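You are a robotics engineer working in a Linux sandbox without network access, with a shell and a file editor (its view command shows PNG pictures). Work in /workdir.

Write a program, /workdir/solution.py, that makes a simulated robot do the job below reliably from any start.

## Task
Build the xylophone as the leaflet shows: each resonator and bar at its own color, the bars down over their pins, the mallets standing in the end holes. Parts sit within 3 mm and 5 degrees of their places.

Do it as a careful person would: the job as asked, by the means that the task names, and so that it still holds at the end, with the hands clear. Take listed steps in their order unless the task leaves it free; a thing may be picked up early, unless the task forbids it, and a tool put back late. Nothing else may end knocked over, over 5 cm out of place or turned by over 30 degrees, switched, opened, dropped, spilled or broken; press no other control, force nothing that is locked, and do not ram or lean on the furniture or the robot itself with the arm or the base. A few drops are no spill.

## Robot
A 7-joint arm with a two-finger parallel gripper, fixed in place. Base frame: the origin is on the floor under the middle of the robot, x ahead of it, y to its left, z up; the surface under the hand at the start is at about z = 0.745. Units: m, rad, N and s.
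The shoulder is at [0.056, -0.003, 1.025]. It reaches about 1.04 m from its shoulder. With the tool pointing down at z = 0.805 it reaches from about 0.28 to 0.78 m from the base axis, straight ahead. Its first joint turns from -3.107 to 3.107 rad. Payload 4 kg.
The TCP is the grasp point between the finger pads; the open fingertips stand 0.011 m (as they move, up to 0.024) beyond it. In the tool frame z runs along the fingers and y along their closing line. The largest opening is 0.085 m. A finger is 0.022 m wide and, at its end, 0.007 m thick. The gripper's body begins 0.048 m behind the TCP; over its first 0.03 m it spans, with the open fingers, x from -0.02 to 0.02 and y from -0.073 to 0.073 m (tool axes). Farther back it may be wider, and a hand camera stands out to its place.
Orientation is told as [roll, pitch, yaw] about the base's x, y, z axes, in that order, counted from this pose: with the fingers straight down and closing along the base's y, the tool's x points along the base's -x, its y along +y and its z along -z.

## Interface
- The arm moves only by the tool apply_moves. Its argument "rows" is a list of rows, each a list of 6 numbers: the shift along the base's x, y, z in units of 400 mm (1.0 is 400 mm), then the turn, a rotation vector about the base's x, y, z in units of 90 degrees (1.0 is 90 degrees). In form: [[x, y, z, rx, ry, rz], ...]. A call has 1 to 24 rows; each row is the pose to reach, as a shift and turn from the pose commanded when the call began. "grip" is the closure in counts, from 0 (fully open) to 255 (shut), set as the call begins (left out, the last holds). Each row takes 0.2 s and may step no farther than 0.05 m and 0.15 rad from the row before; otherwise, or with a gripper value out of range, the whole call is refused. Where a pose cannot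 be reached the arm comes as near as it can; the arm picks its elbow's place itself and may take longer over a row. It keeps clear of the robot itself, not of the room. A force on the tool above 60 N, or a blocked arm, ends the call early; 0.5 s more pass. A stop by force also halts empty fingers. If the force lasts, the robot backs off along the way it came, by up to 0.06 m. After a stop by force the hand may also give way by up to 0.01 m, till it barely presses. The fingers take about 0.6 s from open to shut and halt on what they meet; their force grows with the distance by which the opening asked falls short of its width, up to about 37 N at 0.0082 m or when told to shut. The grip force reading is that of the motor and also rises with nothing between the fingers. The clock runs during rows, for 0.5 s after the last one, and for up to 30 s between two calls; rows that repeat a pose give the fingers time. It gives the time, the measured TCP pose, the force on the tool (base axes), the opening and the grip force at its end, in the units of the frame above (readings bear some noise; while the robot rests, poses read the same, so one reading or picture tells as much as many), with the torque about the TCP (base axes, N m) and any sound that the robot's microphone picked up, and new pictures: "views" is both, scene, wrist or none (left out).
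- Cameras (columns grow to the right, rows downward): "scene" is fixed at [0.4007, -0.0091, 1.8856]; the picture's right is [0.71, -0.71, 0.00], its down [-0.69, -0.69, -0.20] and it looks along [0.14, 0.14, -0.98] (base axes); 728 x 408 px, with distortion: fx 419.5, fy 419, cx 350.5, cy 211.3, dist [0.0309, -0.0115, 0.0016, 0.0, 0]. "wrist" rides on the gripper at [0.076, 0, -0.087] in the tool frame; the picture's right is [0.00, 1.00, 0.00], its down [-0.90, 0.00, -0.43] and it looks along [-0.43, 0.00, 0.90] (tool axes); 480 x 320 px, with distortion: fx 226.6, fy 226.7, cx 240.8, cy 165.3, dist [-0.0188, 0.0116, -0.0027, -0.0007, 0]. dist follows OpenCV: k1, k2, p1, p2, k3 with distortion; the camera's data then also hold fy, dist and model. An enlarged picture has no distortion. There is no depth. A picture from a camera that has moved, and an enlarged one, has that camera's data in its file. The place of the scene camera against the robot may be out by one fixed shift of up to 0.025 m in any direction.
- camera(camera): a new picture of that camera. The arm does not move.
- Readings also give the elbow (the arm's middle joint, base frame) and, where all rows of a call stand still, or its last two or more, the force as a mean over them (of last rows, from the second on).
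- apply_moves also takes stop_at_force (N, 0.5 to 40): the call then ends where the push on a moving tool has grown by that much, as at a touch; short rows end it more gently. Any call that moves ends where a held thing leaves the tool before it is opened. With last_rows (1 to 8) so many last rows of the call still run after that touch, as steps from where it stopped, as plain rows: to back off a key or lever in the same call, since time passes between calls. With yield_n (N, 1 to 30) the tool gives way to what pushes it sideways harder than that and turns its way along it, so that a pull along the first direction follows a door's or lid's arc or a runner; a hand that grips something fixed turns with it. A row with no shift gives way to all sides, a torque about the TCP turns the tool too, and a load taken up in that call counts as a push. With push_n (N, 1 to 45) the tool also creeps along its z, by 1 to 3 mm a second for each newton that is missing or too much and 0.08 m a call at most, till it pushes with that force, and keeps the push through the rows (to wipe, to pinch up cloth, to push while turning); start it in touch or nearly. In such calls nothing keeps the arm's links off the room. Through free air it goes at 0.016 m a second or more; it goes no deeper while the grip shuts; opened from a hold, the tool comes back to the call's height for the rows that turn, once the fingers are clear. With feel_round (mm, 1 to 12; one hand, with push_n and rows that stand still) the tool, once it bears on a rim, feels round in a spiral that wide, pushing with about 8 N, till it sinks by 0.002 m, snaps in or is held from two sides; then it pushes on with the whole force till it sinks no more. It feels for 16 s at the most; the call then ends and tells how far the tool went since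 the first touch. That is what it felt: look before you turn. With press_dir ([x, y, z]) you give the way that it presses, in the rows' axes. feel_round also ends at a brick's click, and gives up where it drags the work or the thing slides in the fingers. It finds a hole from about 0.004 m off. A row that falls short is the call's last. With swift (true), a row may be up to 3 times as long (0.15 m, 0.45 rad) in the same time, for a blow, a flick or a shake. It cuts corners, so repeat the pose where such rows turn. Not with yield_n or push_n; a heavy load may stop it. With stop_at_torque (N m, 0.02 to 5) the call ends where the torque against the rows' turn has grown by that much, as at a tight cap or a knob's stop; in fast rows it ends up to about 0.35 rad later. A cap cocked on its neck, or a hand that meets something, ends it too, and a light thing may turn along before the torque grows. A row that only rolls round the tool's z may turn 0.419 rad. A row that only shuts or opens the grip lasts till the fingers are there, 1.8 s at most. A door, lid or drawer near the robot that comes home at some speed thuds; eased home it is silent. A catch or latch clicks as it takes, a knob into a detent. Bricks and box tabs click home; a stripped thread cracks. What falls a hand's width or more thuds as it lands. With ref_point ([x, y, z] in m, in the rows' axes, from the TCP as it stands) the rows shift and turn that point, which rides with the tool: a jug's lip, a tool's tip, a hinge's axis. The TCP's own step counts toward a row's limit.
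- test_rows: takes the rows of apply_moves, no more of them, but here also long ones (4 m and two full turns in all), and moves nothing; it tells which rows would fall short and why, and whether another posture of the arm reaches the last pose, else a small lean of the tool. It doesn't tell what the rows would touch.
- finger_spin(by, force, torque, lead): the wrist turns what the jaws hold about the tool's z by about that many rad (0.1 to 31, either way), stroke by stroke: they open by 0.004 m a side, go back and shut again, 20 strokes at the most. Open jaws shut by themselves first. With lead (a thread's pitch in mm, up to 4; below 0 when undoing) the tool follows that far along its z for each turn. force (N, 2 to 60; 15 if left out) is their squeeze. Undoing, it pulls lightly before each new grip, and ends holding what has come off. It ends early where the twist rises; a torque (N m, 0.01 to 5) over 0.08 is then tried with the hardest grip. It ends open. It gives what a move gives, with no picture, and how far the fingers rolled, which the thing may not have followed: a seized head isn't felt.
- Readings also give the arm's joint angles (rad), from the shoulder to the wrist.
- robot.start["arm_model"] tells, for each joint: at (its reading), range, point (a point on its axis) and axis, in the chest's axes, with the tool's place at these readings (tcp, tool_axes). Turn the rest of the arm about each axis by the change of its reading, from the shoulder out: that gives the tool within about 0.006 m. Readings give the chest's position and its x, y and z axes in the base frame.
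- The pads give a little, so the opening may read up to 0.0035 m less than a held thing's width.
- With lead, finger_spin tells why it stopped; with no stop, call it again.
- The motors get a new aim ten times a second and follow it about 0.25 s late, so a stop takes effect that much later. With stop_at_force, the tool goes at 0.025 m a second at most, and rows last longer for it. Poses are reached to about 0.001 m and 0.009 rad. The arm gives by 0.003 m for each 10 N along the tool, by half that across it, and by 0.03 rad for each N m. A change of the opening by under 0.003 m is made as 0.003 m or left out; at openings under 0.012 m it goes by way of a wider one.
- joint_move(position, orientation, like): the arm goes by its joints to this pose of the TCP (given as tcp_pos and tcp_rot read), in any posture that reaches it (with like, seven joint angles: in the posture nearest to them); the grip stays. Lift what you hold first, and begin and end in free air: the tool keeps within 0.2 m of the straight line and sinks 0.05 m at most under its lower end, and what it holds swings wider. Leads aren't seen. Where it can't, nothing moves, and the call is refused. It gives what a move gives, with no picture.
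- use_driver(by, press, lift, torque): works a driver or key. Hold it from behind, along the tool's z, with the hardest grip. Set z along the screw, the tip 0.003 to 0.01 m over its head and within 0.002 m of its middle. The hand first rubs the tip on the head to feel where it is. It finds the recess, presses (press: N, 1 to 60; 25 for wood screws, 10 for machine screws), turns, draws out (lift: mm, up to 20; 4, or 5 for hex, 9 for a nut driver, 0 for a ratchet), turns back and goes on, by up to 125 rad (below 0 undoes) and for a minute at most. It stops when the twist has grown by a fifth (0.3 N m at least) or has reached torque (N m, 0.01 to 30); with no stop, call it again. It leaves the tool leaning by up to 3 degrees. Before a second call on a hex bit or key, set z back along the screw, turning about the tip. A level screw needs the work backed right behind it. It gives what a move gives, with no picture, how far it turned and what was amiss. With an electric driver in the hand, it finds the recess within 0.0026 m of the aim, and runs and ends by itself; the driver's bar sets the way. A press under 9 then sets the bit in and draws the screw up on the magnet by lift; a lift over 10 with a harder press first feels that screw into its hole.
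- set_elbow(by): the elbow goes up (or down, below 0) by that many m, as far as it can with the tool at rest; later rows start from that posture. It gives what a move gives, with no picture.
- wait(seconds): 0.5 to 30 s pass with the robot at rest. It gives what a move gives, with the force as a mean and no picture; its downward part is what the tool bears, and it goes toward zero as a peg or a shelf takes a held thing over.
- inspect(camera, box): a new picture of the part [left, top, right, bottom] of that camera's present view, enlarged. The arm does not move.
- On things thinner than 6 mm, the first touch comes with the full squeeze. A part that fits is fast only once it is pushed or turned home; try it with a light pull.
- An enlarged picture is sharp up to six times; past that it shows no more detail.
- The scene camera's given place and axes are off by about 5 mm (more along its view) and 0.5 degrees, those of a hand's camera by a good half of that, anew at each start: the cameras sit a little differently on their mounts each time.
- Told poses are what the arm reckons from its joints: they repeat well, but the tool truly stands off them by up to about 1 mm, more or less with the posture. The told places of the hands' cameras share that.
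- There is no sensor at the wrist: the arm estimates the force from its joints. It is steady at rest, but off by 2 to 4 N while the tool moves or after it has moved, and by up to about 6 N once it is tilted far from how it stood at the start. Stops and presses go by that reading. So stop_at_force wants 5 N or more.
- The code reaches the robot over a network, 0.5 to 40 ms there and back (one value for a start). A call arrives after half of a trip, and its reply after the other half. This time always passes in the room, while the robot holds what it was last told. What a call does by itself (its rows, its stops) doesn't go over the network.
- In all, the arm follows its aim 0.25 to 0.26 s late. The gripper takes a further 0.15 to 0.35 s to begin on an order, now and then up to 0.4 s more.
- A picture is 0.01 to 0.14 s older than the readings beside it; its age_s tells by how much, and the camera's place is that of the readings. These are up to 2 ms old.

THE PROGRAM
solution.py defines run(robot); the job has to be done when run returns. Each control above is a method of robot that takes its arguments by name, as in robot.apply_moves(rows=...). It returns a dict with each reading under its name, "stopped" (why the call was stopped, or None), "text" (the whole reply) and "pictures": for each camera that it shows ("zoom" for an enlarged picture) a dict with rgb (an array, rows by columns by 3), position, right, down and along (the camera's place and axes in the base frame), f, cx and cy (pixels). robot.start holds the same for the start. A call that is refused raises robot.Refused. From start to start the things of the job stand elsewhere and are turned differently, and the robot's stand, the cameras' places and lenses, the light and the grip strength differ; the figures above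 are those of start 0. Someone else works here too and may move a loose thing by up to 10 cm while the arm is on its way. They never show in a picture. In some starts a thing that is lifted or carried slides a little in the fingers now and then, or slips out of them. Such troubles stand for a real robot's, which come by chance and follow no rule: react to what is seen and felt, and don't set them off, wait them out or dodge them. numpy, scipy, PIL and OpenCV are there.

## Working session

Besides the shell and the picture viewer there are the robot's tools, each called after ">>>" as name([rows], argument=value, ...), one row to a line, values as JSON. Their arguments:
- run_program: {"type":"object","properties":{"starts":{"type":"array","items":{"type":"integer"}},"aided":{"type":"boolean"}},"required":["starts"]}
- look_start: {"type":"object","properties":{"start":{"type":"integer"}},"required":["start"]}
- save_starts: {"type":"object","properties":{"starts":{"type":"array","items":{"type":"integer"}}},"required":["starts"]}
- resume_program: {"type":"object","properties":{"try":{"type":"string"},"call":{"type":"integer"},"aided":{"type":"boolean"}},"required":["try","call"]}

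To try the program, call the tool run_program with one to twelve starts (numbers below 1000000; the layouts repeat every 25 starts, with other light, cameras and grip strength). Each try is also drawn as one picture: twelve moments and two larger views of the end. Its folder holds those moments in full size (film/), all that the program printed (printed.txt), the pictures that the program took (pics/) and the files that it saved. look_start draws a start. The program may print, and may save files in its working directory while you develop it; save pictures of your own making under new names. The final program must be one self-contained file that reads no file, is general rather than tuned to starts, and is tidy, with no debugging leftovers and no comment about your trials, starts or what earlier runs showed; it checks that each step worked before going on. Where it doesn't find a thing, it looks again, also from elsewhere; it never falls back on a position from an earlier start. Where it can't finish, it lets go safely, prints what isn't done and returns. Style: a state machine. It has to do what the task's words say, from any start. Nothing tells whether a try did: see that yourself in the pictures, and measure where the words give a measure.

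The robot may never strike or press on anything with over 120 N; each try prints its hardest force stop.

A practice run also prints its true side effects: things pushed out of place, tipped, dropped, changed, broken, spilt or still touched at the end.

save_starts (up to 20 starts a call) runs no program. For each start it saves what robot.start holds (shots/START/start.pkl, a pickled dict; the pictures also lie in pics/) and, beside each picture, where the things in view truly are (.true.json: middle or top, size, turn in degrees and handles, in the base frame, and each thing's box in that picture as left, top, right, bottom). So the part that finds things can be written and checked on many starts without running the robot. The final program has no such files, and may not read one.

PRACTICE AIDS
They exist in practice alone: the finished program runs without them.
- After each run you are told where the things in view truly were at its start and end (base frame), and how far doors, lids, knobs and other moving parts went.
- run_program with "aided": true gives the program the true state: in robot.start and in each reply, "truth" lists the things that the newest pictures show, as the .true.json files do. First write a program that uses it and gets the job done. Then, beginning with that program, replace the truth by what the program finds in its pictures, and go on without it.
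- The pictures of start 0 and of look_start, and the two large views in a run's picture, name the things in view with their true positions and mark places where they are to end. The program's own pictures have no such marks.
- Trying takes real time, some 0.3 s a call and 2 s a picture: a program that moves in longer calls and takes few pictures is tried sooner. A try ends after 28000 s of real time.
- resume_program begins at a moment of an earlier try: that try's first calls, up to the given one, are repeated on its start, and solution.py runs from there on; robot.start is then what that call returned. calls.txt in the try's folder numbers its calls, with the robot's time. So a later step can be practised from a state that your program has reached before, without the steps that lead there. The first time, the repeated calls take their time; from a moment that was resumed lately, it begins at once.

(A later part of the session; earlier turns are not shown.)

```bash
cd /workdir/dev && cat src/40_parts.py src/50_scene.py
```

```text
# ================================================================ the parts
TRAY_Z = TABLE_Z + TRAY_HEIGHT
ALL_ROUND = [flat((0, 0, 0), angle) for angle in np.arange(0, 360, 15) * DEG]
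END_FOR_END = [Pose(), flat((0, 0, 0), np.pi)]


@dataclass
class Grip:
    """Where the tool stands in a part's axes; only an exact grip will do to mount the part.

    `slant` is how the part stands to its goal as the fingers open to `release`.
    """
    pose: Pose
    width: float
    opening: float
    release: float
    cost: float
    exact: bool
    slant: Pose

    def putting(self, goal):
        return goal @ self.slant @ self.pose


def pinch(point, width, play, cost, exact=True, beyond=0.0, pitch=0, roll=0, heading=0, slack=None, slant=Pose()):
    """A grip with the fingertips `beyond` a point; the angles are in degrees."""
    R = turn(EX, roll * DEG) @ turn(EY, pitch * DEG) @ down(heading * DEG)
    tcp = np.array(point) + (beyond - tip_depth(width)) * R[:, 2]
    return Grip(Pose(tcp, R), width, width + 2 * play, width + 2 * (slack or play), cost, exact, slant)


class Part:
    """A piece of the kit: its shape, how it is found, how it is gripped and where it belongs.

    `pose` is where it was last seen, `seat` its pose in the frame once it is mounted, `tip` the
    point that meets its place first, `entry` how far it goes down from there and `lodge` how far
    it is then eased against the wall of its hole. `spins` are the turns that leave it the same,
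    `rests` the ways it may lie on the table, best first.
    """
    name, note = "", None
    spins, rests, sight, squareness, anchor, lodge = [Pose()], [], 0.26, 0.4 * DEG, 0 * EZ, 0.0

    def __init__(self):
        self.pose = self.seat = None
        self.lost = True
        self.setbacks = self.vain_searches = 0
        self.false_places, self.failed_grips = [], []

    def solids(self, pose=None):
        return [Box((pose or self.pose) @ box.pose, box.half, box.light and not self.seat) for box in self.boxes]

    def corners(self, pose=None, margin=0.0):
        return np.concatenate([box.grown(margin).corners() for box in self.solids(pose)])

    def likeness(self, views, pose):
        """How much of its outline has its paint."""
        if self.note is None:
            return 1.0
        masks = [view.covered_by(self.solids(pose)) * view.clear for view in views]
        painted = sum((mask * view.paints[self.note]).sum() for mask, view in zip(masks, views) if mask.any())
        return min(2.5 * painted / max(sum(mask.sum() for mask in masks), 1), 1.0)

    def variants(self, pose):
        """Starts for a fit where the pose is known only roughly."""
        return [pose]

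    def seatings(self, goal):
        """Starts for a fit where the part should be at its place."""
        return [goal, goal.shifted(4 * MM * EZ)]

    def sits_at_place(self, seat):
        """Whether a pose in the frame's axes is within the tolerance of a place for this part."""
        for place in self.places():
            off = place.inv @ seat
            shift = off @ self.anchor - self.anchor
            turned = off.tilt if self.spins is ALL_ROUND else min(
                np.linalg.norm(rotvec((off @ spin).R)) for spin in self.spins)
            if np.hypot(*shift[:2]) < 3 * MM and abs(shift[2]) < 4 * MM and turned < 4.5 * DEG:
                return True
        return False

    def seats(self, mounted):
        """The ways to lie at the first of its places that is still free."""
        taken = [part.seat.t for part in mounted if part.name == self.name]
        free = [place for place in self.places() if all(np.linalg.norm(place.t - t) > 0.03 for t in taken)]
        return [free[0] @ spin for spin in self.spins]

    def settled(self, pose, views):
        """The measured pose, put right by what is known of how the part lies."""
        return pose

    def grounded(self, pose):
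        """The pose at the exact height of the table or a tray, where the part rests squarely on one."""
        for rest, ground in product(self.rests, (TABLE_Z, TRAY_Z)):
            drop = pose.t[2] - rest.t[2] - ground
            if abs(rest.R[2, 2] - pose.R[2, 2]) < 1e-4 and abs(drop) < 4 * MM:
                return pose.shifted(-drop * EZ)
        return pose

    def disorder(self, pose):
        """The index of the rest that is nearest to a pose."""
        return int(np.argmax([rest.R[2, 2] * pose.R[2, 2] - abs(rest.R[2, 2]) / 2 for rest in self.rests] or [0]))


class Resonator(Part):
    """Its origin is the middle of the open end; z points out of it."""
    HEIGHTS = (0.080, 0.071, 0.063, 0.059, 0.053, 0.047, 0.041, 0.039)
    COLLAR, COLLAR_HEIGHT, BODY, BORE = 0.0163, 0.0108, 0.0127, 0.0112
    spins = ALL_ROUND

    def __init__(self, note):
        super().__init__()
        self.note, self.name, self.height = note, f"{COLOURS[note]} resonator", self.HEIGHTS[note]
        self.boxes = [Box.spanning((-0.9 * r, -0.9 * r, -depth), (0.9 * r, 0.9 * r, 0))
                      for r, depth in ((self.COLLAR, self.COLLAR_HEIGHT), (self.BODY, self.height))]
        self.tip, self.entry = -self.height * EZ, self.height - self.COLLAR_HEIGHT
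        self.rests = [Pose(self.height * EZ), Pose((self.height / 2, 0, self.COLLAR), turn(EY, np.pi / 2)),
                      Pose(R=turn(EY, np.pi))]

    def edges(self, eye):
        neck, foot = -self.COLLAR_HEIGHT, -self.height
        body = [wall(eye, self.BODY, foot, neck - 2 * MM, 8)]
        collar = [wall(eye, self.COLLAR, neck, 0, 3)]
        steep = unit(eye)[2]
        if steep > 0.25:
            collar.append(Edges.joined([circle(0 * EZ, self.COLLAR, 28),
                                        circle(0 * EZ, self.BORE, 20, hole=True)], one_face=True))
        else:
            collar.append(rim(eye, self.COLLAR, 0, -1, 10))
        if steep < -0.25:
            body.append(circle(foot * EZ, self.BODY, 28))
            collar = [clear_of_disc(piece, eye, self.BODY + 2 * MM, foot) for piece in collar]
        else:
            body.append(rim(eye, self.BODY, foot, 1, 12))
            body = [clear_of_disc(piece, eye, self.COLLAR + 1 * MM, neck) for piece in body]
        return Edges.joined(collar + body)

    def guesses(self, survey, thorough):
        def paint(view):
            return view.paints[self.note]

        def light(view):
            return stands_out(view.value, 21, 0.5)

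        mouth = [(paint, ring_pattern((-1, self.COLLAR))),
                 (light, ring_pattern((self.BORE + MM, self.COLLAR - MM), (-1, self.BORE - MM)))]
        foot = [(paint, ring_pattern((-1, self.BODY), (self.COLLAR + 2 * MM, self.COLLAR + 7 * MM)))]
        side = [(paint, slab_pattern(self.height / 2, 0.0135))]
        for ground in (TRAY_Z, TABLE_Z):
            yield from survey.search(mouth, ground + self.height, 0.018)
            for pose in survey.search(foot, ground + self.height, 0.024):
                yield pose @ Pose(-self.height * EZ) @ self.rests[2]
        for pose in survey.search(side, TABLE_Z + 0.018, 0.056, np.arange(0, 180, 10) * DEG):
            for spin in END_FOR_END:
                yield pose @ spin @ self.rests[1].shifted(-(self.COLLAR + 2 * MM) * EZ)

    def leeway(self, pose):
        return leeway(5, 2, 2, 0) if abs(pose.R[2, 2]) > 0.7 else np.r_[[5 * MM] * 3, 6 * DEG, 6 * DEG, 0]

    def settled(self, pose, views):
        axis = pose.R[:, 2]
        if abs(axis[2]) > np.cos(4 * DEG):
            return Pose(pose.t, self.rests[0 if axis[2] > 0 else 2].R)
        return Pose(pose.t, turn(EZ, bearing(axis)) @ turn(EY, pose.tilt))

    def grips(self):
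        collar, body = 2 * self.COLLAR, 2 * self.BODY
        yield pinch(-0.0085 * EZ, collar, 0.006, 0)
        yield pinch(-0.0085 * EZ, collar, 0.003, 1)
        yield pinch(self.tip + 0.015 * EZ, body, 0.007, 1, False, pitch=180)
        for side in (-1, 1):
            yield pinch(-0.006 * EZ, collar, 0.005, 2, pitch=15 * side)
            for play, beyond, cost in ((0.007, 0.007, 1), (0.003, 0.004, 4)):
                yield pinch(-max(self.height / 2, 0.023) * EZ, body, play, cost, False, beyond, 90 * side)
            for pitch in (55, 65):
                yield pinch(-0.005 * EZ, collar, 0.006, pitch / 20, False, 0.0085, pitch * side)
            for pitch in (125, 135):
                yield pinch(self.tip + 0.011 * EZ, body, 0.007, 2, False, 0.007, pitch * side)

    def places(self):
        return [Pose((NOTE_X[self.note], 0, self.COLLAR_HEIGHT))]


class Slat(Part):
    """A long part with a flat top, gripped across its width."""

    def variants(self, pose):
        return [pose @ Pose(R=turn(EX, roll * DEG)) for roll in (0, -18, 18)]

    def settled(self, pose, views):
        return flat(pose.t, pose.yaw) if pose.tilt < 2.5 * DEG else pose

    def slat_grips(self, width, places, headings):
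        """Each place is an offset along the part, its cost and whether it allows an exact grip."""
        bottom, top = self.boxes[0].bounds[0][2], self.boxes[0].bounds[1][2]
        middle = Pose((top + bottom) / 2 * EZ)
        for (offset, cost, exact), pitch, heading in product(places, (0, -15, 15, -30, 30, -45, 45), headings):
            corner, cost = 0.011 * abs(np.sin(pitch * DEG)), cost + (pitch / 15) ** 2
            for height, play, drop, extra in ((2, 3, 0, 0), (2, 2, 0, 0.5), (7.3, 2, 0, 2.3), (7.3, 2, 3, 2.4)):
                yield pinch((offset, 0, bottom + height * MM + corner), width, play * MM, cost + extra,
                            exact and abs(pitch) <= 30, 0, pitch, 0, heading, 1.3 * MM, Pose(drop * MM * EZ))
            for roll in (-10, 10, -20, 20, -30, 30):
                sine, cosine = abs(np.sin(roll * DEG)), np.cos(roll * DEG)
                lift = (width * sine + (top - bottom) * (cosine - 1)) / 2
                slant = middle @ Pose(lift * EZ, turn(EX, -roll * DEG)) @ middle.inv
                for beyond, extra in ((0.0045 + lift - corner, 0), (0.004 - corner / 2, 2)):
                    yield pinch(middle.t + offset * EX, width * cosine + (top - bottom) * sine, 3 * MM,
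                                cost + abs(roll) / 4 + extra, False, beyond, pitch, roll, heading, slant=slant)


class Bar(Slat):
    """Its origin is its middle; x points to the top of its letter and z out of that face."""
    LENGTHS = (0.180, 0.170, 0.160, 0.156, 0.147, 0.139, 0.131, 0.128)
    WIDTH, THICKNESS, HOLE = 0.026, 0.013, 0.003

    def __init__(self, note):
        super().__init__()
        self.note, self.name = note, f"{COLOURS[note]} bar"
        self.half = np.array([self.LENGTHS[note], self.WIDTH, self.THICKNESS]) / 2
        self.boxes = [Box(Pose(), self.half, light=True)]
        top = self.half[2] * EZ
        self.tip, self.entry, self.rests = -top, Rail.PIN_HEIGHT, [Pose(top)]
        self.face = Edges.joined([oblong(top, self.half, (20, 7)),
                                  *(circle(top + side * RAIL_Y * EX, self.HOLE, 10, hole=True)
                                    for side in (-1, 1))], one_face=True)

    def edges(self, eye):
        return Edges.joined([self.face, flanks(eye, self.half, self.half[2], -self.half[2], (14, 5))])

    def guesses(self, survey, thorough):
        top = [(lambda view: view.paints[self.note], slab_pattern(*self.half[:2]))]
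        for pose in survey.search(top, TRAY_Z + 0.011, self.half[0] + 0.014, np.arange(0, 180, 3) * DEG,
                                  apart=0.05):
            yield pose.shifted(self.tip)

    def leeway(self, pose):
        return np.r_[5 * MM, 5 * MM, 5 * MM, 10 * DEG, 3 * DEG, 3 * DEG]

    def settled(self, pose, views):
        pose = super().settled(pose, views)
        return pose if sum(self.upright(view, pose) for view in views) >= 0 else pose @ END_FOR_END[1]

    def upright(self, view, pose):
        """How much better the letter reads with its top toward x than the other way round."""
        def cropped(ink):
            x, y, width, height = cv2.boundingRect(np.uint8(ink > 0.5))
            return cv2.resize(ink[y:y + height + 1, x:x + width + 1], (12, 20), interpolation=cv2.INTER_AREA)

        field = grid_on(pose @ Pose(-self.tip), (0.017, 0.010), 0.25 * MM)
        if not view.sees(field[::20, ::17]).all():
            return 0.0
        patch = view.read(view.project(field), view.lab).transpose(1, 0, 2)[::-1, ::-1]
        ink = np.linalg.norm(patch - np.median(patch, axis=(0, 1)), axis=2)
        glyph = cv2.putText(np.zeros((90, 90), np.float32), LETTERS[self.note], (10, 75),
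                            cv2.FONT_HERSHEY_SIMPLEX, 2.5, 1.0, 12)
        seen, glyph = cropped(ink / max(np.percentile(ink, 97), 1)), cropped(glyph)
        return float(np.mean(seen * (glyph - glyph[::-1, ::-1]))) / view.pixel_size(pose.t) ** 2 * MM ** 2

    def grips(self):
        places = [(offset, abs(offset) / 0.015, abs(offset) < 0.03) for offset in (0, -0.025, 0.025, -0.048, 0.048)]
        return self.slat_grips(self.WIDTH, places, (0, 180))

    def places(self):
        return [flat((NOTE_X[self.note], 0, Rail.HEIGHT + self.half[2]), np.pi / 2)]

    def seats(self, mounted):
        """It goes where the pins of the mounted rails stand."""
        front, back = sorted((rail.seat @ (NOTE_X[self.note] * np.sign(rail.seat.R[0, 0]) * EX)
                              for rail in mounted if isinstance(rail, Rail)), key=lambda pin: pin[1])
        return [flat([*(front + back)[:2] / 2, Rail.HEIGHT + self.half[2]], bearing(back - front))]


class Rail(Slat):
    """Its origin is the middle of the felt; x runs along it and z along the pins."""
    HALF, FELT_HALF = (0.1665, 0.008), (0.153, 0.006)
    HEIGHT, FELT, PIN, PIN_HEIGHT, HOLE = 0.016, 0.0025, 0.00175, 0.020, 0.0035
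    name, spins, sight, squareness = "pin rail", END_FOR_END, 0.42, 0.12 * DEG
    tip, entry, rests = -HEIGHT * EZ, DOWEL_HEIGHT, [Pose(HEIGHT * EZ)]

    def __init__(self):
        super().__init__()
        long, wide = self.HALF
        self.boxes = [Box.spanning((-long, -wide, -self.HEIGHT), (long, wide, 0))]
        self.boxes += [Box.spanning((x - self.PIN, -self.PIN, 0), (x + self.PIN, self.PIN, self.PIN_HEIGHT))
                       for x in NOTE_X]
        self.face = oblong(0 * EZ, self.FELT_HALF, (32, 5))
        self.holes = [circle(side * DOWEL_X * EX - self.FELT * EZ, self.HOLE, 8, hole=True) for side in (-1, 1)]

    def edges(self, eye):
        pins = [wall(eye, self.PIN, 3 * MM, self.PIN_HEIGHT - 3 * MM, 3, x * EX) for x in NOTE_X]
        return Edges.joined([self.face, *self.holes, *pins,
                             flanks(eye, self.HALF, -self.FELT, -self.HEIGHT, (20, 3))])

    def guesses(self, survey, thorough):
        felt = [(lambda view: stands_out(view.value * (1 - view.saturation), 15, 0.3),
                 slab_pattern(*self.FELT_HALF))]
        return survey.search(felt, TRAY_Z + 0.011, 0.17, np.arange(0, 180, 1.5) * DEG)

    def leeway(self, pose):
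        return np.r_[6 * MM, 5 * MM, 5 * MM, 10 * DEG, 2 * DEG, 2 * DEG]

    def grips(self):
        """Gripped toward one end, that end stays in the camera's view."""
        return self.slat_grips(2 * self.HALF[1], ((0.076, 0, True), (0, 3, False)), (0,))

    def places(self):
        return [Pose((0, side * RAIL_Y, self.HEIGHT)) for side in (1, -1)]


class Mallet(Part):
    """Its origin is the middle of its head; z points away from the shaft."""
    HEAD, SHAFT, LENGTH, CHAMFER = 0.0124, 0.004, 0.180, 0.0025
    name, spins, sight = "mallet", ALL_ROUND, 0.30
    tip, entry, lodge = -LENGTH * EZ, 0.036, 0.003
    anchor = tip + entry / 2 * EZ
    rests = [Pose((LENGTH / 2, 0, HEAD), turn(EY, np.arccos((HEAD - SHAFT) / LENGTH)))]

    def __init__(self):
        super().__init__()
        self.boxes = [Box(Pose(), np.full(3, 0.85 * self.HEAD)),
                      Box.spanning((-self.SHAFT, -self.SHAFT, -self.LENGTH), (self.SHAFT, self.SHAFT, 0))]

    def edges(self, eye):
        facing = Pose(R=swing(EZ, unit(eye)))
        share = self.HEAD / np.linalg.norm(eye)
        head = circle(self.HEAD * share * EZ, self.HEAD * np.sqrt(1 - share ** 2), 32).placed(facing)
        end = (rim(eye, self.SHAFT, self.CHAMFER - self.LENGTH, 1, 10) if unit(eye - self.tip)[2] > 0.9
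               else rim(eye, self.SHAFT - self.CHAMFER / 2, -self.LENGTH, 1, 10))
        shaft = Edges.joined([wall(eye, self.SHAFT, self.CHAMFER - self.LENGTH, -self.HEAD, 18), end])
        aside = np.linalg.norm(np.cross(unit(eye - shaft.points), shaft.points), axis=1)
        return Edges.joined([head, shaft[aside > self.HEAD + 2 * MM]])

    def leanings(self, pose, pivot):
        return [pose] + [pose @ Pose(pivot, turn(level(angle * DEG), lean * DEG)) @ Pose(-pivot)
                         for lean, step in ((1.6, 60), (3.2, 30)) for angle in range(0, 360, step)]

    def variants(self, pose):
        return self.leanings(pose, 0 * EZ) if pose.tilt < 10 * DEG else [pose]

    def seatings(self, goal):
        return self.leanings(goal, self.anchor)

    def guesses(self, survey, thorough):
        head = [(lambda view: -stands_out(view.value, 61, 0.6),
                 ring_pattern((-1, self.HEAD), (self.HEAD + 2 * MM, self.HEAD + 7 * MM)))]
        yield from survey.search(head, TRAY_Z + self.LENGTH, 0.022, count=5)
        for z in np.arange(TABLE_Z + self.HEAD, DECK_Z + 0.05, 0.012) if thorough else ():
            for pose in survey.search(head, z, 0.022, count=4):
                yield Pose(pose.t, swing(EZ, -self.shaft_from(pose.t, survey.views)))

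    def shaft_from(self, head, views):
        """The direction from a head in which the views show a thin stick most plainly."""
        slopes, headings = np.meshgrid(np.arange(-40, 41, 2.5) * DEG, np.arange(0, 360, 1.5) * DEG)
        ways = np.column_stack([np.cos(slopes.ravel()) * f(headings.ravel()) for f in (np.cos, np.sin)]
                               + [np.sin(slopes.ravel())])
        ways = ways[(head + self.LENGTH * ways)[:, 2] > TABLE_Z - 0.005]
        points = head + ways[:, None] * np.linspace(0.025, 0.97 * self.LENGTH, 12)[:, None]
        score = np.zeros(len(ways))
        for view in views:
            if view.frames(head, 0):
                aside = 1.7 * self.SHAFT * unit(np.cross(ways, view.camera.t - head))[:, None]
                left, middle, right = (view.read(view.project(points + k * aside), view.lab) for k in (-1, 0, 1))
                score += np.minimum(np.minimum(np.linalg.norm(middle - left, axis=2),
                                               np.linalg.norm(middle - right, axis=2)), 10).mean(axis=1)
        return ways[score.argmax()]

    def leeway(self, pose):
        return leeway(5, 4, 3, 0)

    def settled(self, pose, views):
        return Pose(pose.t, swing(EZ, pose.R[:, 2]) if pose.tilt < 30 * DEG
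                    else turn(EZ, bearing(pose.R[:, 2])) @ turn(EY, pose.tilt))

    def grips(self):
        """At the pitches of the exact grips, the camera sees the tip past the head."""
        for pitch, beyond, cost in ((0, 10, 0), (12, 10, 1), (-12, 10, 2), (24, 10, 4), (35, 4, 8), (-57, 6, 9)):
            yield pinch(0 * EZ, 2 * self.HEAD, 0.008, cost, True, beyond * MM, pitch)
        for pitch, beyond in product((-90, 90, -70, 70), (0.008, 0.004)):
            yield pinch(0 * EZ, 2 * self.HEAD, 0.008, 4 - beyond / 0.004, False, beyond, pitch)

    def places(self):
        return [Pose((side * END_HOLE_X, 0, self.LENGTH - self.entry)) for side in (-1, 1)]


# ================================================================ the scene
class Scene:
    """What is known of the table: the frame, the parts, and what else stands there."""

    def __init__(self):
        self.frame = None
        self.steps = [[Resonator(n) for n in range(4)], [Resonator(n) for n in range(4, 8)],
                      [Rail(), Rail()], [Bar(n) for n in range(4)], [Bar(n) for n in range(4, 8)],
                      [Mallet(), Mallet()]]
        self.parts = [part for step in self.steps for part in step]
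        self.fixtures = []
        self.bare = np.zeros((0, 3))

    @property
    def mounted(self):
        return [part for part in self.parts if part.seat]

    @property
    def loose(self):
        return [part for part in self.parts if not part.seat]

    def set_frame(self, pose):
        self.frame = pose
        for part in self.mounted:
            part.pose = pose @ part.seat

    def frame_box(self):
        long, wide = FRAME_HALF
        return Box.spanning((-long, -wide, -DECK_HEIGHT), (long, wide, 0)).placed(self.frame)

    def obstacles(self, without=None):
        table = Box.spanning((-2, -2, 0), (2, 2, TABLE_Z))
        return [table, self.frame_box(), *self.fixtures,
                *(box for part in self.parts if part.pose and part is not without for box in part.solids())]

    @property
    def bars(self):
        return [part for part in self.mounted if isinstance(part, Bar)]

    def frame_edges(self, kinds):
        """The deck's edges, and the top faces of the mounted parts of some kinds."""
        faces = [part.face.placed(part.seat) for part in self.mounted if isinstance(part, kinds)]
        return Edges.joined([deck_edges(set(range(8)) - {bar.note for bar in self.bars}), *faces])

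    def screens(self, without):
        """What may hide a part."""
        solids = [box for part in self.parts if part.pose and part is not without for box in part.solids()]
        return [self.frame_box().grown(-1.5 * MM), *(box.grown(-0.3 * MM) for box in solids)]

    def fit_frame(self, view, starts, sigma, kinds=Rail):
        edges, eye = self.frame_edges(kinds), starts[0].inv @ view.camera.t
        for part in self.mounted:
            for box in part.solids(part.seat):
                edges = edges[~box.grown(-0.3 * MM).hides(eye, edges.points)]
        screens = [box for part in self.loose if part.pose and not part.lost for box in part.solids()]
        return best_fit([view], lambda _: edges, starts, sigma, 3 * MM, screens, enough=0.75)

    def confirm(self, views, part):
        """Measures a part anew as far as the views show it; it is lost where they show it gone."""
        found = best_fit(views, part.edges, part.seatings(part.pose), part.leeway(part.pose) / 2, 3 * MM,
                         self.screens(part), enough=0.6)
        if found.count > 40 and found.support < 0.45 or part.seat and found.count > 40 and not part.sits_at_place(self.frame.inv @ found.pose): log("  doubt", part.name, found.support, found.count, part.pose.inv @ found.pose)  #D
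        if found.count > 40:
            if found.support < 0.4 or part.seat and not part.sits_at_place(self.frame.inv @ found.pose):
                part.lost, part.seat = True, None
            elif found.support > 0.6 and not part.seat:
                part.pose = part.settled(found.pose, [])

    def search(self, survey, part):
        """Looks for a lost part in a survey."""
        ample = 1.5 * len(part.edges(np.array([0.1, 0.1, 0.4])).points)

        def merit(found):
            doubts = sum(np.linalg.norm(found.pose.t - place) < 0.01 for place in part.false_places)
            return (found.support * part.likeness(survey.views, found.pose) * min(found.count / ample, 1)
                    * 0.8 ** doubts)

        starts = [start for guess in part.guesses(survey, part.pose is not None) if part.likeness(survey.views, guess) > 0.2
                  for start in part.variants(guess)] + [part.pose] * bool(part.pose)
        best = max((fit(survey.views, part.edges, start, part.leeway(start), 4 * MM) for start in starts),
                   key=merit, default=None)
        log("  search", part.name, best and (round(best.support, 2), best.count, round(merit(best), 2), best.pose))  #D
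        part.vain_searches += 1
        if best and merit(best) > max(0.45 - 0.07 * part.vain_searches, 0.15):
            part.pose, part.lost, part.vain_searches = part.settled(best.pose, survey.views), False, 0
            survey.pass_over([box.grown(3 * MM) for box in part.solids()])

    def revise(self, survey):
        """Sees whether the loose parts are still where they were, and searches for the others."""
        for part in self.loose:
            if not part.lost:
                self.confirm(survey.views, part)
        survey.pass_over([box.grown(3 * MM) for part in self.parts if not part.lost for box in part.solids()])
        for kind, part in product((Bar, Rail, Mallet, Resonator), self.parts):
            if part.lost and isinstance(part, kind):
                self.search(survey, part)

    def take_in(self, views):
        """Finds the fixtures and all loose parts in views of the whole table."""
        survey = Survey(views, self.frame @ Pose((0, 0.02, 0)), (0.62, 0.40), [self.frame_box()])
        self.read_table(survey)
        self.revise(survey)
        for part in self.loose:
            if isinstance(part, Mallet) and not part.lost and part.pose.tilt < 10 * DEG:
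                self.fixtures.append(Box(Pose(part.pose @ part.tip, self.frame.R), np.array([0.03, 0.02, 0.033])))

    def read_table(self, survey):
        """Finds the trays, the leaflet and the bare table by their colours."""
        def leaflet(x, y):
            foot = np.abs(x) < LEAFLET_HALF
            return contrast(foot & (np.abs(y - 0.01) < 0.01), foot & (np.abs(y + 0.012) < 0.012))

        def tray(x, y):
            return np.maximum(np.abs(x) - TRAY_HALF[0], np.abs(y) - TRAY_HALF[1])

        clues = [(lambda view: view.grey(0.17, 0.55), lambda x, y: contrast(tray(x, y) < 0)),
                 (lambda view: view.wooden,
                  lambda x, y: contrast(np.abs(tray(x, y) - 0.008) < 0.006, np.abs(tray(x, y) + 0.008) < 0.006))]
        lining = oblong(0 * EZ, TRAY_HALF, (30, 20))
        trays = [fit(survey.views, lambda eye: lining, pose, leeway(5, 0, 0, 2), 4 * MM).pose
                 for pose in survey.search(clues, TRAY_Z, 0.22, np.arange(0, 180, 2) * DEG, apart=0.2)]
        self.fixtures = [Box(pose.shifted(-TRAY_HEIGHT * EZ), np.r_[np.add(TRAY_HALF, 3 * MM), TRAY_HEIGHT])
                         for pose in trays]
        behind = Survey(survey.views, self.frame @ Pose((0, 0.26, 0)), (0.62, 0.17))
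        for foot in behind.search([(lambda view: view.grey(0.5, 1.03), leaflet)], TABLE_Z, 0.22,
                                  np.arange(-50, 51, 2) * DEG, count=1):
            sheet = Box.spanning((-LEAFLET_HALF - 0.02, 0, -0.02), (LEAFLET_HALF + 0.02, 0.1, LEAFLET_HEIGHT))
            self.fixtures.append(sheet.placed(foot @ Pose(R=turn(EX, -LEAFLET_LEAN))))
        bare = np.uint8(survey.plan(lambda view: view.wooden, TABLE_Z) > 0.45)
        room = cv2.distanceTransform(bare, cv2.DIST_L2, 5) * survey.STEP
        self.bare = np.dstack([survey.grid[..., :2], room])[::5, ::5].reshape(-1, 3)
```

```bash
cd /workdir/dev && cat src/60_plan.py src/05_dev.py
```

```text
# ================================================================ planning
@dataclass
class Transfer:
    """A way to take a part (as turned by `spin`) and set it down at `goal`; `seat` is that goal
    in the frame's axes, or None where the part is only set down to be gripped anew."""
    grip: Grip
    spin: Pose
    goal: Pose
    seat: Pose
    cost: float


def backed_off(tool, distance):
    """The pose raised within the plane of the finger pads."""
    closing = tool.R[:, 1]
    return tool.shifted(distance * unit(EZ - closing[2] * closing))


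def effort(tool, grip, opening, rise, obstacles):
    """What it costs to come down to a pose with open fingers; infinite where that can't be done."""
    path = [backed_off(tool, share * rise) for share in (0, 0.5, 1)]
    if not (in_reach(path[0]) and in_reach(path[2])):
        return np.inf
    points, margins = hand_points(round(opening / MM))
    points = points + (tip_depth(grip.width) - tip_depth(opening)) * EZ
    pads = np.abs(points[:, 1]) < opening / 2 + 0.0075
    cost = (wrist_angles(tool)[1] / (100 * DEG)) ** 2
    for pose, wanted in zip(path, (0.003, 0.006, 0.006)):
        room = clearance(pose @ points, obstacles, margins, enough=0.015)
        if room < 0.8 * MM and (room < -3 * MM or clearance(pose @ points[pads], obstacles) < 1 * MM or clearance(
                pose @ points, [box for box in obstacles if not box.light], margins) < 0.8 * MM):
            return np.inf
        cost += max(wanted - room, 0) / (2 * MM)
    return cost


def mistrust(part, tool):
    """The added cost of a grip that is like one that has failed."""
    return 5 * sum(np.linalg.norm(failed.t - tool.t) < 0.008 and np.abs(failed.R - tool.R).max() < 0.35
                   for failed in part.failed_grips)


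def best_transfer(part, pose, goals, obstacles, mounting):
    """The cheapest transfer to one of the goals, each given as (cost, pose, seat)."""
    best = None
    least = min((cost for cost, _, _ in goals), default=np.inf)
    for grip in sorted(part.grips(), key=lambda grip: grip.cost):
        if best and grip.cost + least >= best.cost:
            break
        if mounting and not grip.exact:
            continue
        takes = [(effort(tool, grip, grip.opening, HOVER, obstacles) + mistrust(part, tool), spin) for spin in part.spins
                 for tool in [pose @ spin @ grip.pose] if gripping(tool)]
        take, spin = min(takes, key=lambda entry: entry[0], default=(np.inf, None))
        rise = HOVER / 2 + (part.entry if mounting else 0)
        for cost, goal, seat in sorted(goals, key=lambda entry: entry[0]):
            cost += grip.cost + take
            if cost >= (best.cost if best else np.inf):
                break
            if gripping(grip.putting(goal)):
                cost += effort(grip.putting(goal), grip, grip.release, rise, obstacles)
                if cost < (best.cost if best else np.inf):
                    best = Transfer(grip, spin, goal, seat, cost)
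    return best


def gripping(tool):
    """Whether the fingers point downward and close across a roughly level line."""
    return tool.R[2, 2] < -0.3 and abs(tool.R[2, 1]) < 0.6


def stopovers(scene, part, rest):
    """Goals on the bare table, best in front of the frame, for a part to lie in one of its rests."""
    spots = scene.bare[scene.bare[:, 2] > 0.045]
    wish = scene.frame @ np.array([0, -0.18, 0])
    costs = np.linalg.norm(spots[:, :2] - wish[:2], axis=1) / 0.05 + np.maximum(0.08 - spots[:, 2], 0) / 0.02
    others = scene.obstacles(part)[1:]
    bare, chosen = cKDTree(scene.bare[:, :2]), []
    for index in np.argsort(costs):
        if len(chosen) < 6 and all(np.linalg.norm(spots[index, :2] - spots[other, :2]) > 0.05 for other in chosen):
            chosen.append(index)
    goals = []
    for index, spin in product(chosen, ALL_ROUND[::2]):
        goal = flat([*spots[index, :2], TABLE_Z], scene.frame.yaw) @ spin @ rest
        body = np.concatenate([box.surface(0.02) for box in part.solids(goal)])
        if scene.bare[bare.query(body[:, :2])[1], 2].min() > 0.015 and clearance(body, others) > 0.02:
            goals.append((costs[index], goal, None))
    return goals


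def plan_transfer(scene, part, pose=None, foresight=True):
    """The next transfer toward the part's seat: straight there, or by way of the table."""
    pose, obstacles = pose or part.pose, scene.obstacles(part)
    seats = [(0.0, scene.frame @ seat, seat) for seat in part.seats(scene.mounted)]
    transfer = best_transfer(part, pose, seats, obstacles, True)
    for rest in part.rests[:part.disorder(pose) + foresight] if not transfer else []:
        goals = stopovers(scene, part, rest)
        for _ in range(8):
            transfer = best_transfer(part, pose, goals, obstacles, False)
            if not transfer:
                break
            if not foresight or plan_transfer(scene, part, part.settled(transfer.goal, []), False):
                return transfer
            goals = [entry for entry in goals if entry[1] is not transfer.goal]
            transfer = None
    return transfer


def plan_shelving(scene, part, grip):
    """The best goal on the table for a part that is held by this grip, or None."""
    obstacles = scene.obstacles(part)[1:]
    for rest in part.rests:
        options = [(cost + effort(grip.putting(goal), grip, grip.release, HOVER, obstacles), goal)
                   for cost, spot, _ in stopovers(scene, part, rest) for spin in part.spins
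                   for goal in [spot @ spin] if gripping(grip.putting(goal))]
        cost, goal = min(options, key=lambda option: option[0], default=(np.inf, None))
        if cost < np.inf:
            return goal
    return None


def plan_path(start, target, points, margins, obstacles):
    """Rows to the target by the lowest way over the obstacles."""
    best, most = None, -np.inf
    for rise in np.arange(0, 0.34, 0.03):
        z = min(start.t[2], target.t[2]) + rise
        up, over = (within_reach(pose.shifted((z - pose.t[2]) * EZ)) if z > pose.t[2] else pose
                    for pose in (start, target))
        across = [within_reach(pose) for pose in between(up, over)[:-1]] + [over]
        descent = between(over, target) if over is not target else []
        room = np.inf
        for pose in across + descent:
            aside = min(np.linalg.norm((pose.t - end.t)[:2]) + 0.2 * np.linalg.norm(rotvec(pose.R @ end.R.T))
                        for end in (start, target))
            room = min(room, clearance(pose @ points, obstacles, margins) - min(0.002 + aside / 2, 0.02))
        if room > most + 1 * MM:
            best, most = [up] * (up is not start) + across + descent, room
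        if room > 0:
            break
    log("  path", len(best), "room", most / MM, "top", max(p.t[2] for p in best)) if most < 0 else None  #D
    return chain(start, *((pose, 0.045) for pose in best), twist=0.14)
import pickle, time  #D
PICS, RECS = [], []  #D
LOGF = None  #D
def log(*items):  #D
    def text(x):  #D
        if isinstance(x, Pose): return "<%.1f %.1f %.1f y%.1f t%.1f>" % (*x.t * 1e3, x.yaw / DEG, x.tilt / DEG)  #D
        if isinstance(x, tuple): return " ".join(map(text, x))  #D
        if isinstance(x, (float, np.floating)): return "%.2f" % x  #D
        if isinstance(x, np.ndarray): return str(x.round(1).tolist())  #D
        return str(x)  #D
    print(text(items), file=LOGF, flush=True)  #D
SNAPS, RESUME = {}, None  #D
class Counted:  #D
    calls = 0  #D
    def __init__(self, robot):  #D
        self.inner, self.Refused, self.start = robot, robot.Refused, robot.start  #D
        if RESUME: self.start = pickle.load(open(RESUME[0], "rb"))["snaps"]["start"]  #D
        SNAPS["start"] = {k: self.start[k] for k in ("pictures", "arm_model", "tcp_pos", "tcp_rot", "finger_gap", "time_s")}  #D
    def __getattr__(self, name):  #D
        def call(**k):  #D
            Counted.calls += 1  #D
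            return getattr(self.inner, name)(**k)  #D
        return call  #D
def frozen(x):  #D
    if isinstance(x, Pose): return ("Pose", x.t.copy(), x.R.copy())  #D
    if isinstance(x, Box): return ("Box", frozen(x.pose), x.half)  #D
    if isinstance(x, list): return [frozen(i) for i in x]  #D
    return x  #D
def thawed(x):  #D
    if isinstance(x, tuple) and x and isinstance(x[0], str): return Pose(*x[1:]) if x[0] == "Pose" else Box(thawed(x[1]), x[2])  #D
    if isinstance(x, list): return [thawed(i) for i in x]  #D
    return x  #D
def snapshot(b, state):  #D
    if state.name in ("CHOOSE", "LOCATE", "REVIEW", "SEARCH", "SURVEY") and not b.held:  #D
        s = b.scene  #D
        SNAPS[Counted.calls] = dict(state=state.name, part=b.part and s.parts.index(b.part), mount=frozen(b.arm.mount), aim=frozen(b.arm.aim),  #D
            reading={k: v for k, v in b.arm.reading.items() if k != "pictures"}, frame=frozen(s.frame), fixtures=frozen(s.fixtures), bare=s.bare,  #D
            parts=[(frozen(p.pose), frozen(p.seat), p.lost) for p in s.parts])  #D
def thaw_scene(s, d):  #D
    s.frame, s.fixtures, s.bare = thawed(d["frame"]), thawed(d["fixtures"]), d["bare"]  #D
    for p, (pose, seat, *more) in zip(s.parts, d["parts"]): p.pose, p.seat = thawed(pose), thawed(seat); p.lost = more[0] if more else pose is None  #D
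def resumed(b):  #D
    if RESUME:  #D
        d = pickle.load(open(RESUME[0], "rb"))["snaps"][RESUME[1]]  #D
        Counted.calls = RESUME[1]  #D
        thaw_scene(b.scene, d)  #D
        b.arm.mount, b.arm.aim, b.arm.reading, b.surveys = thawed(d["mount"]), thawed(d["aim"]), d["reading"], 1  #D
        b.part = None if d["part"] is None else b.scene.parts[d["part"]]  #D
        return State[d["state"]]  #D
```

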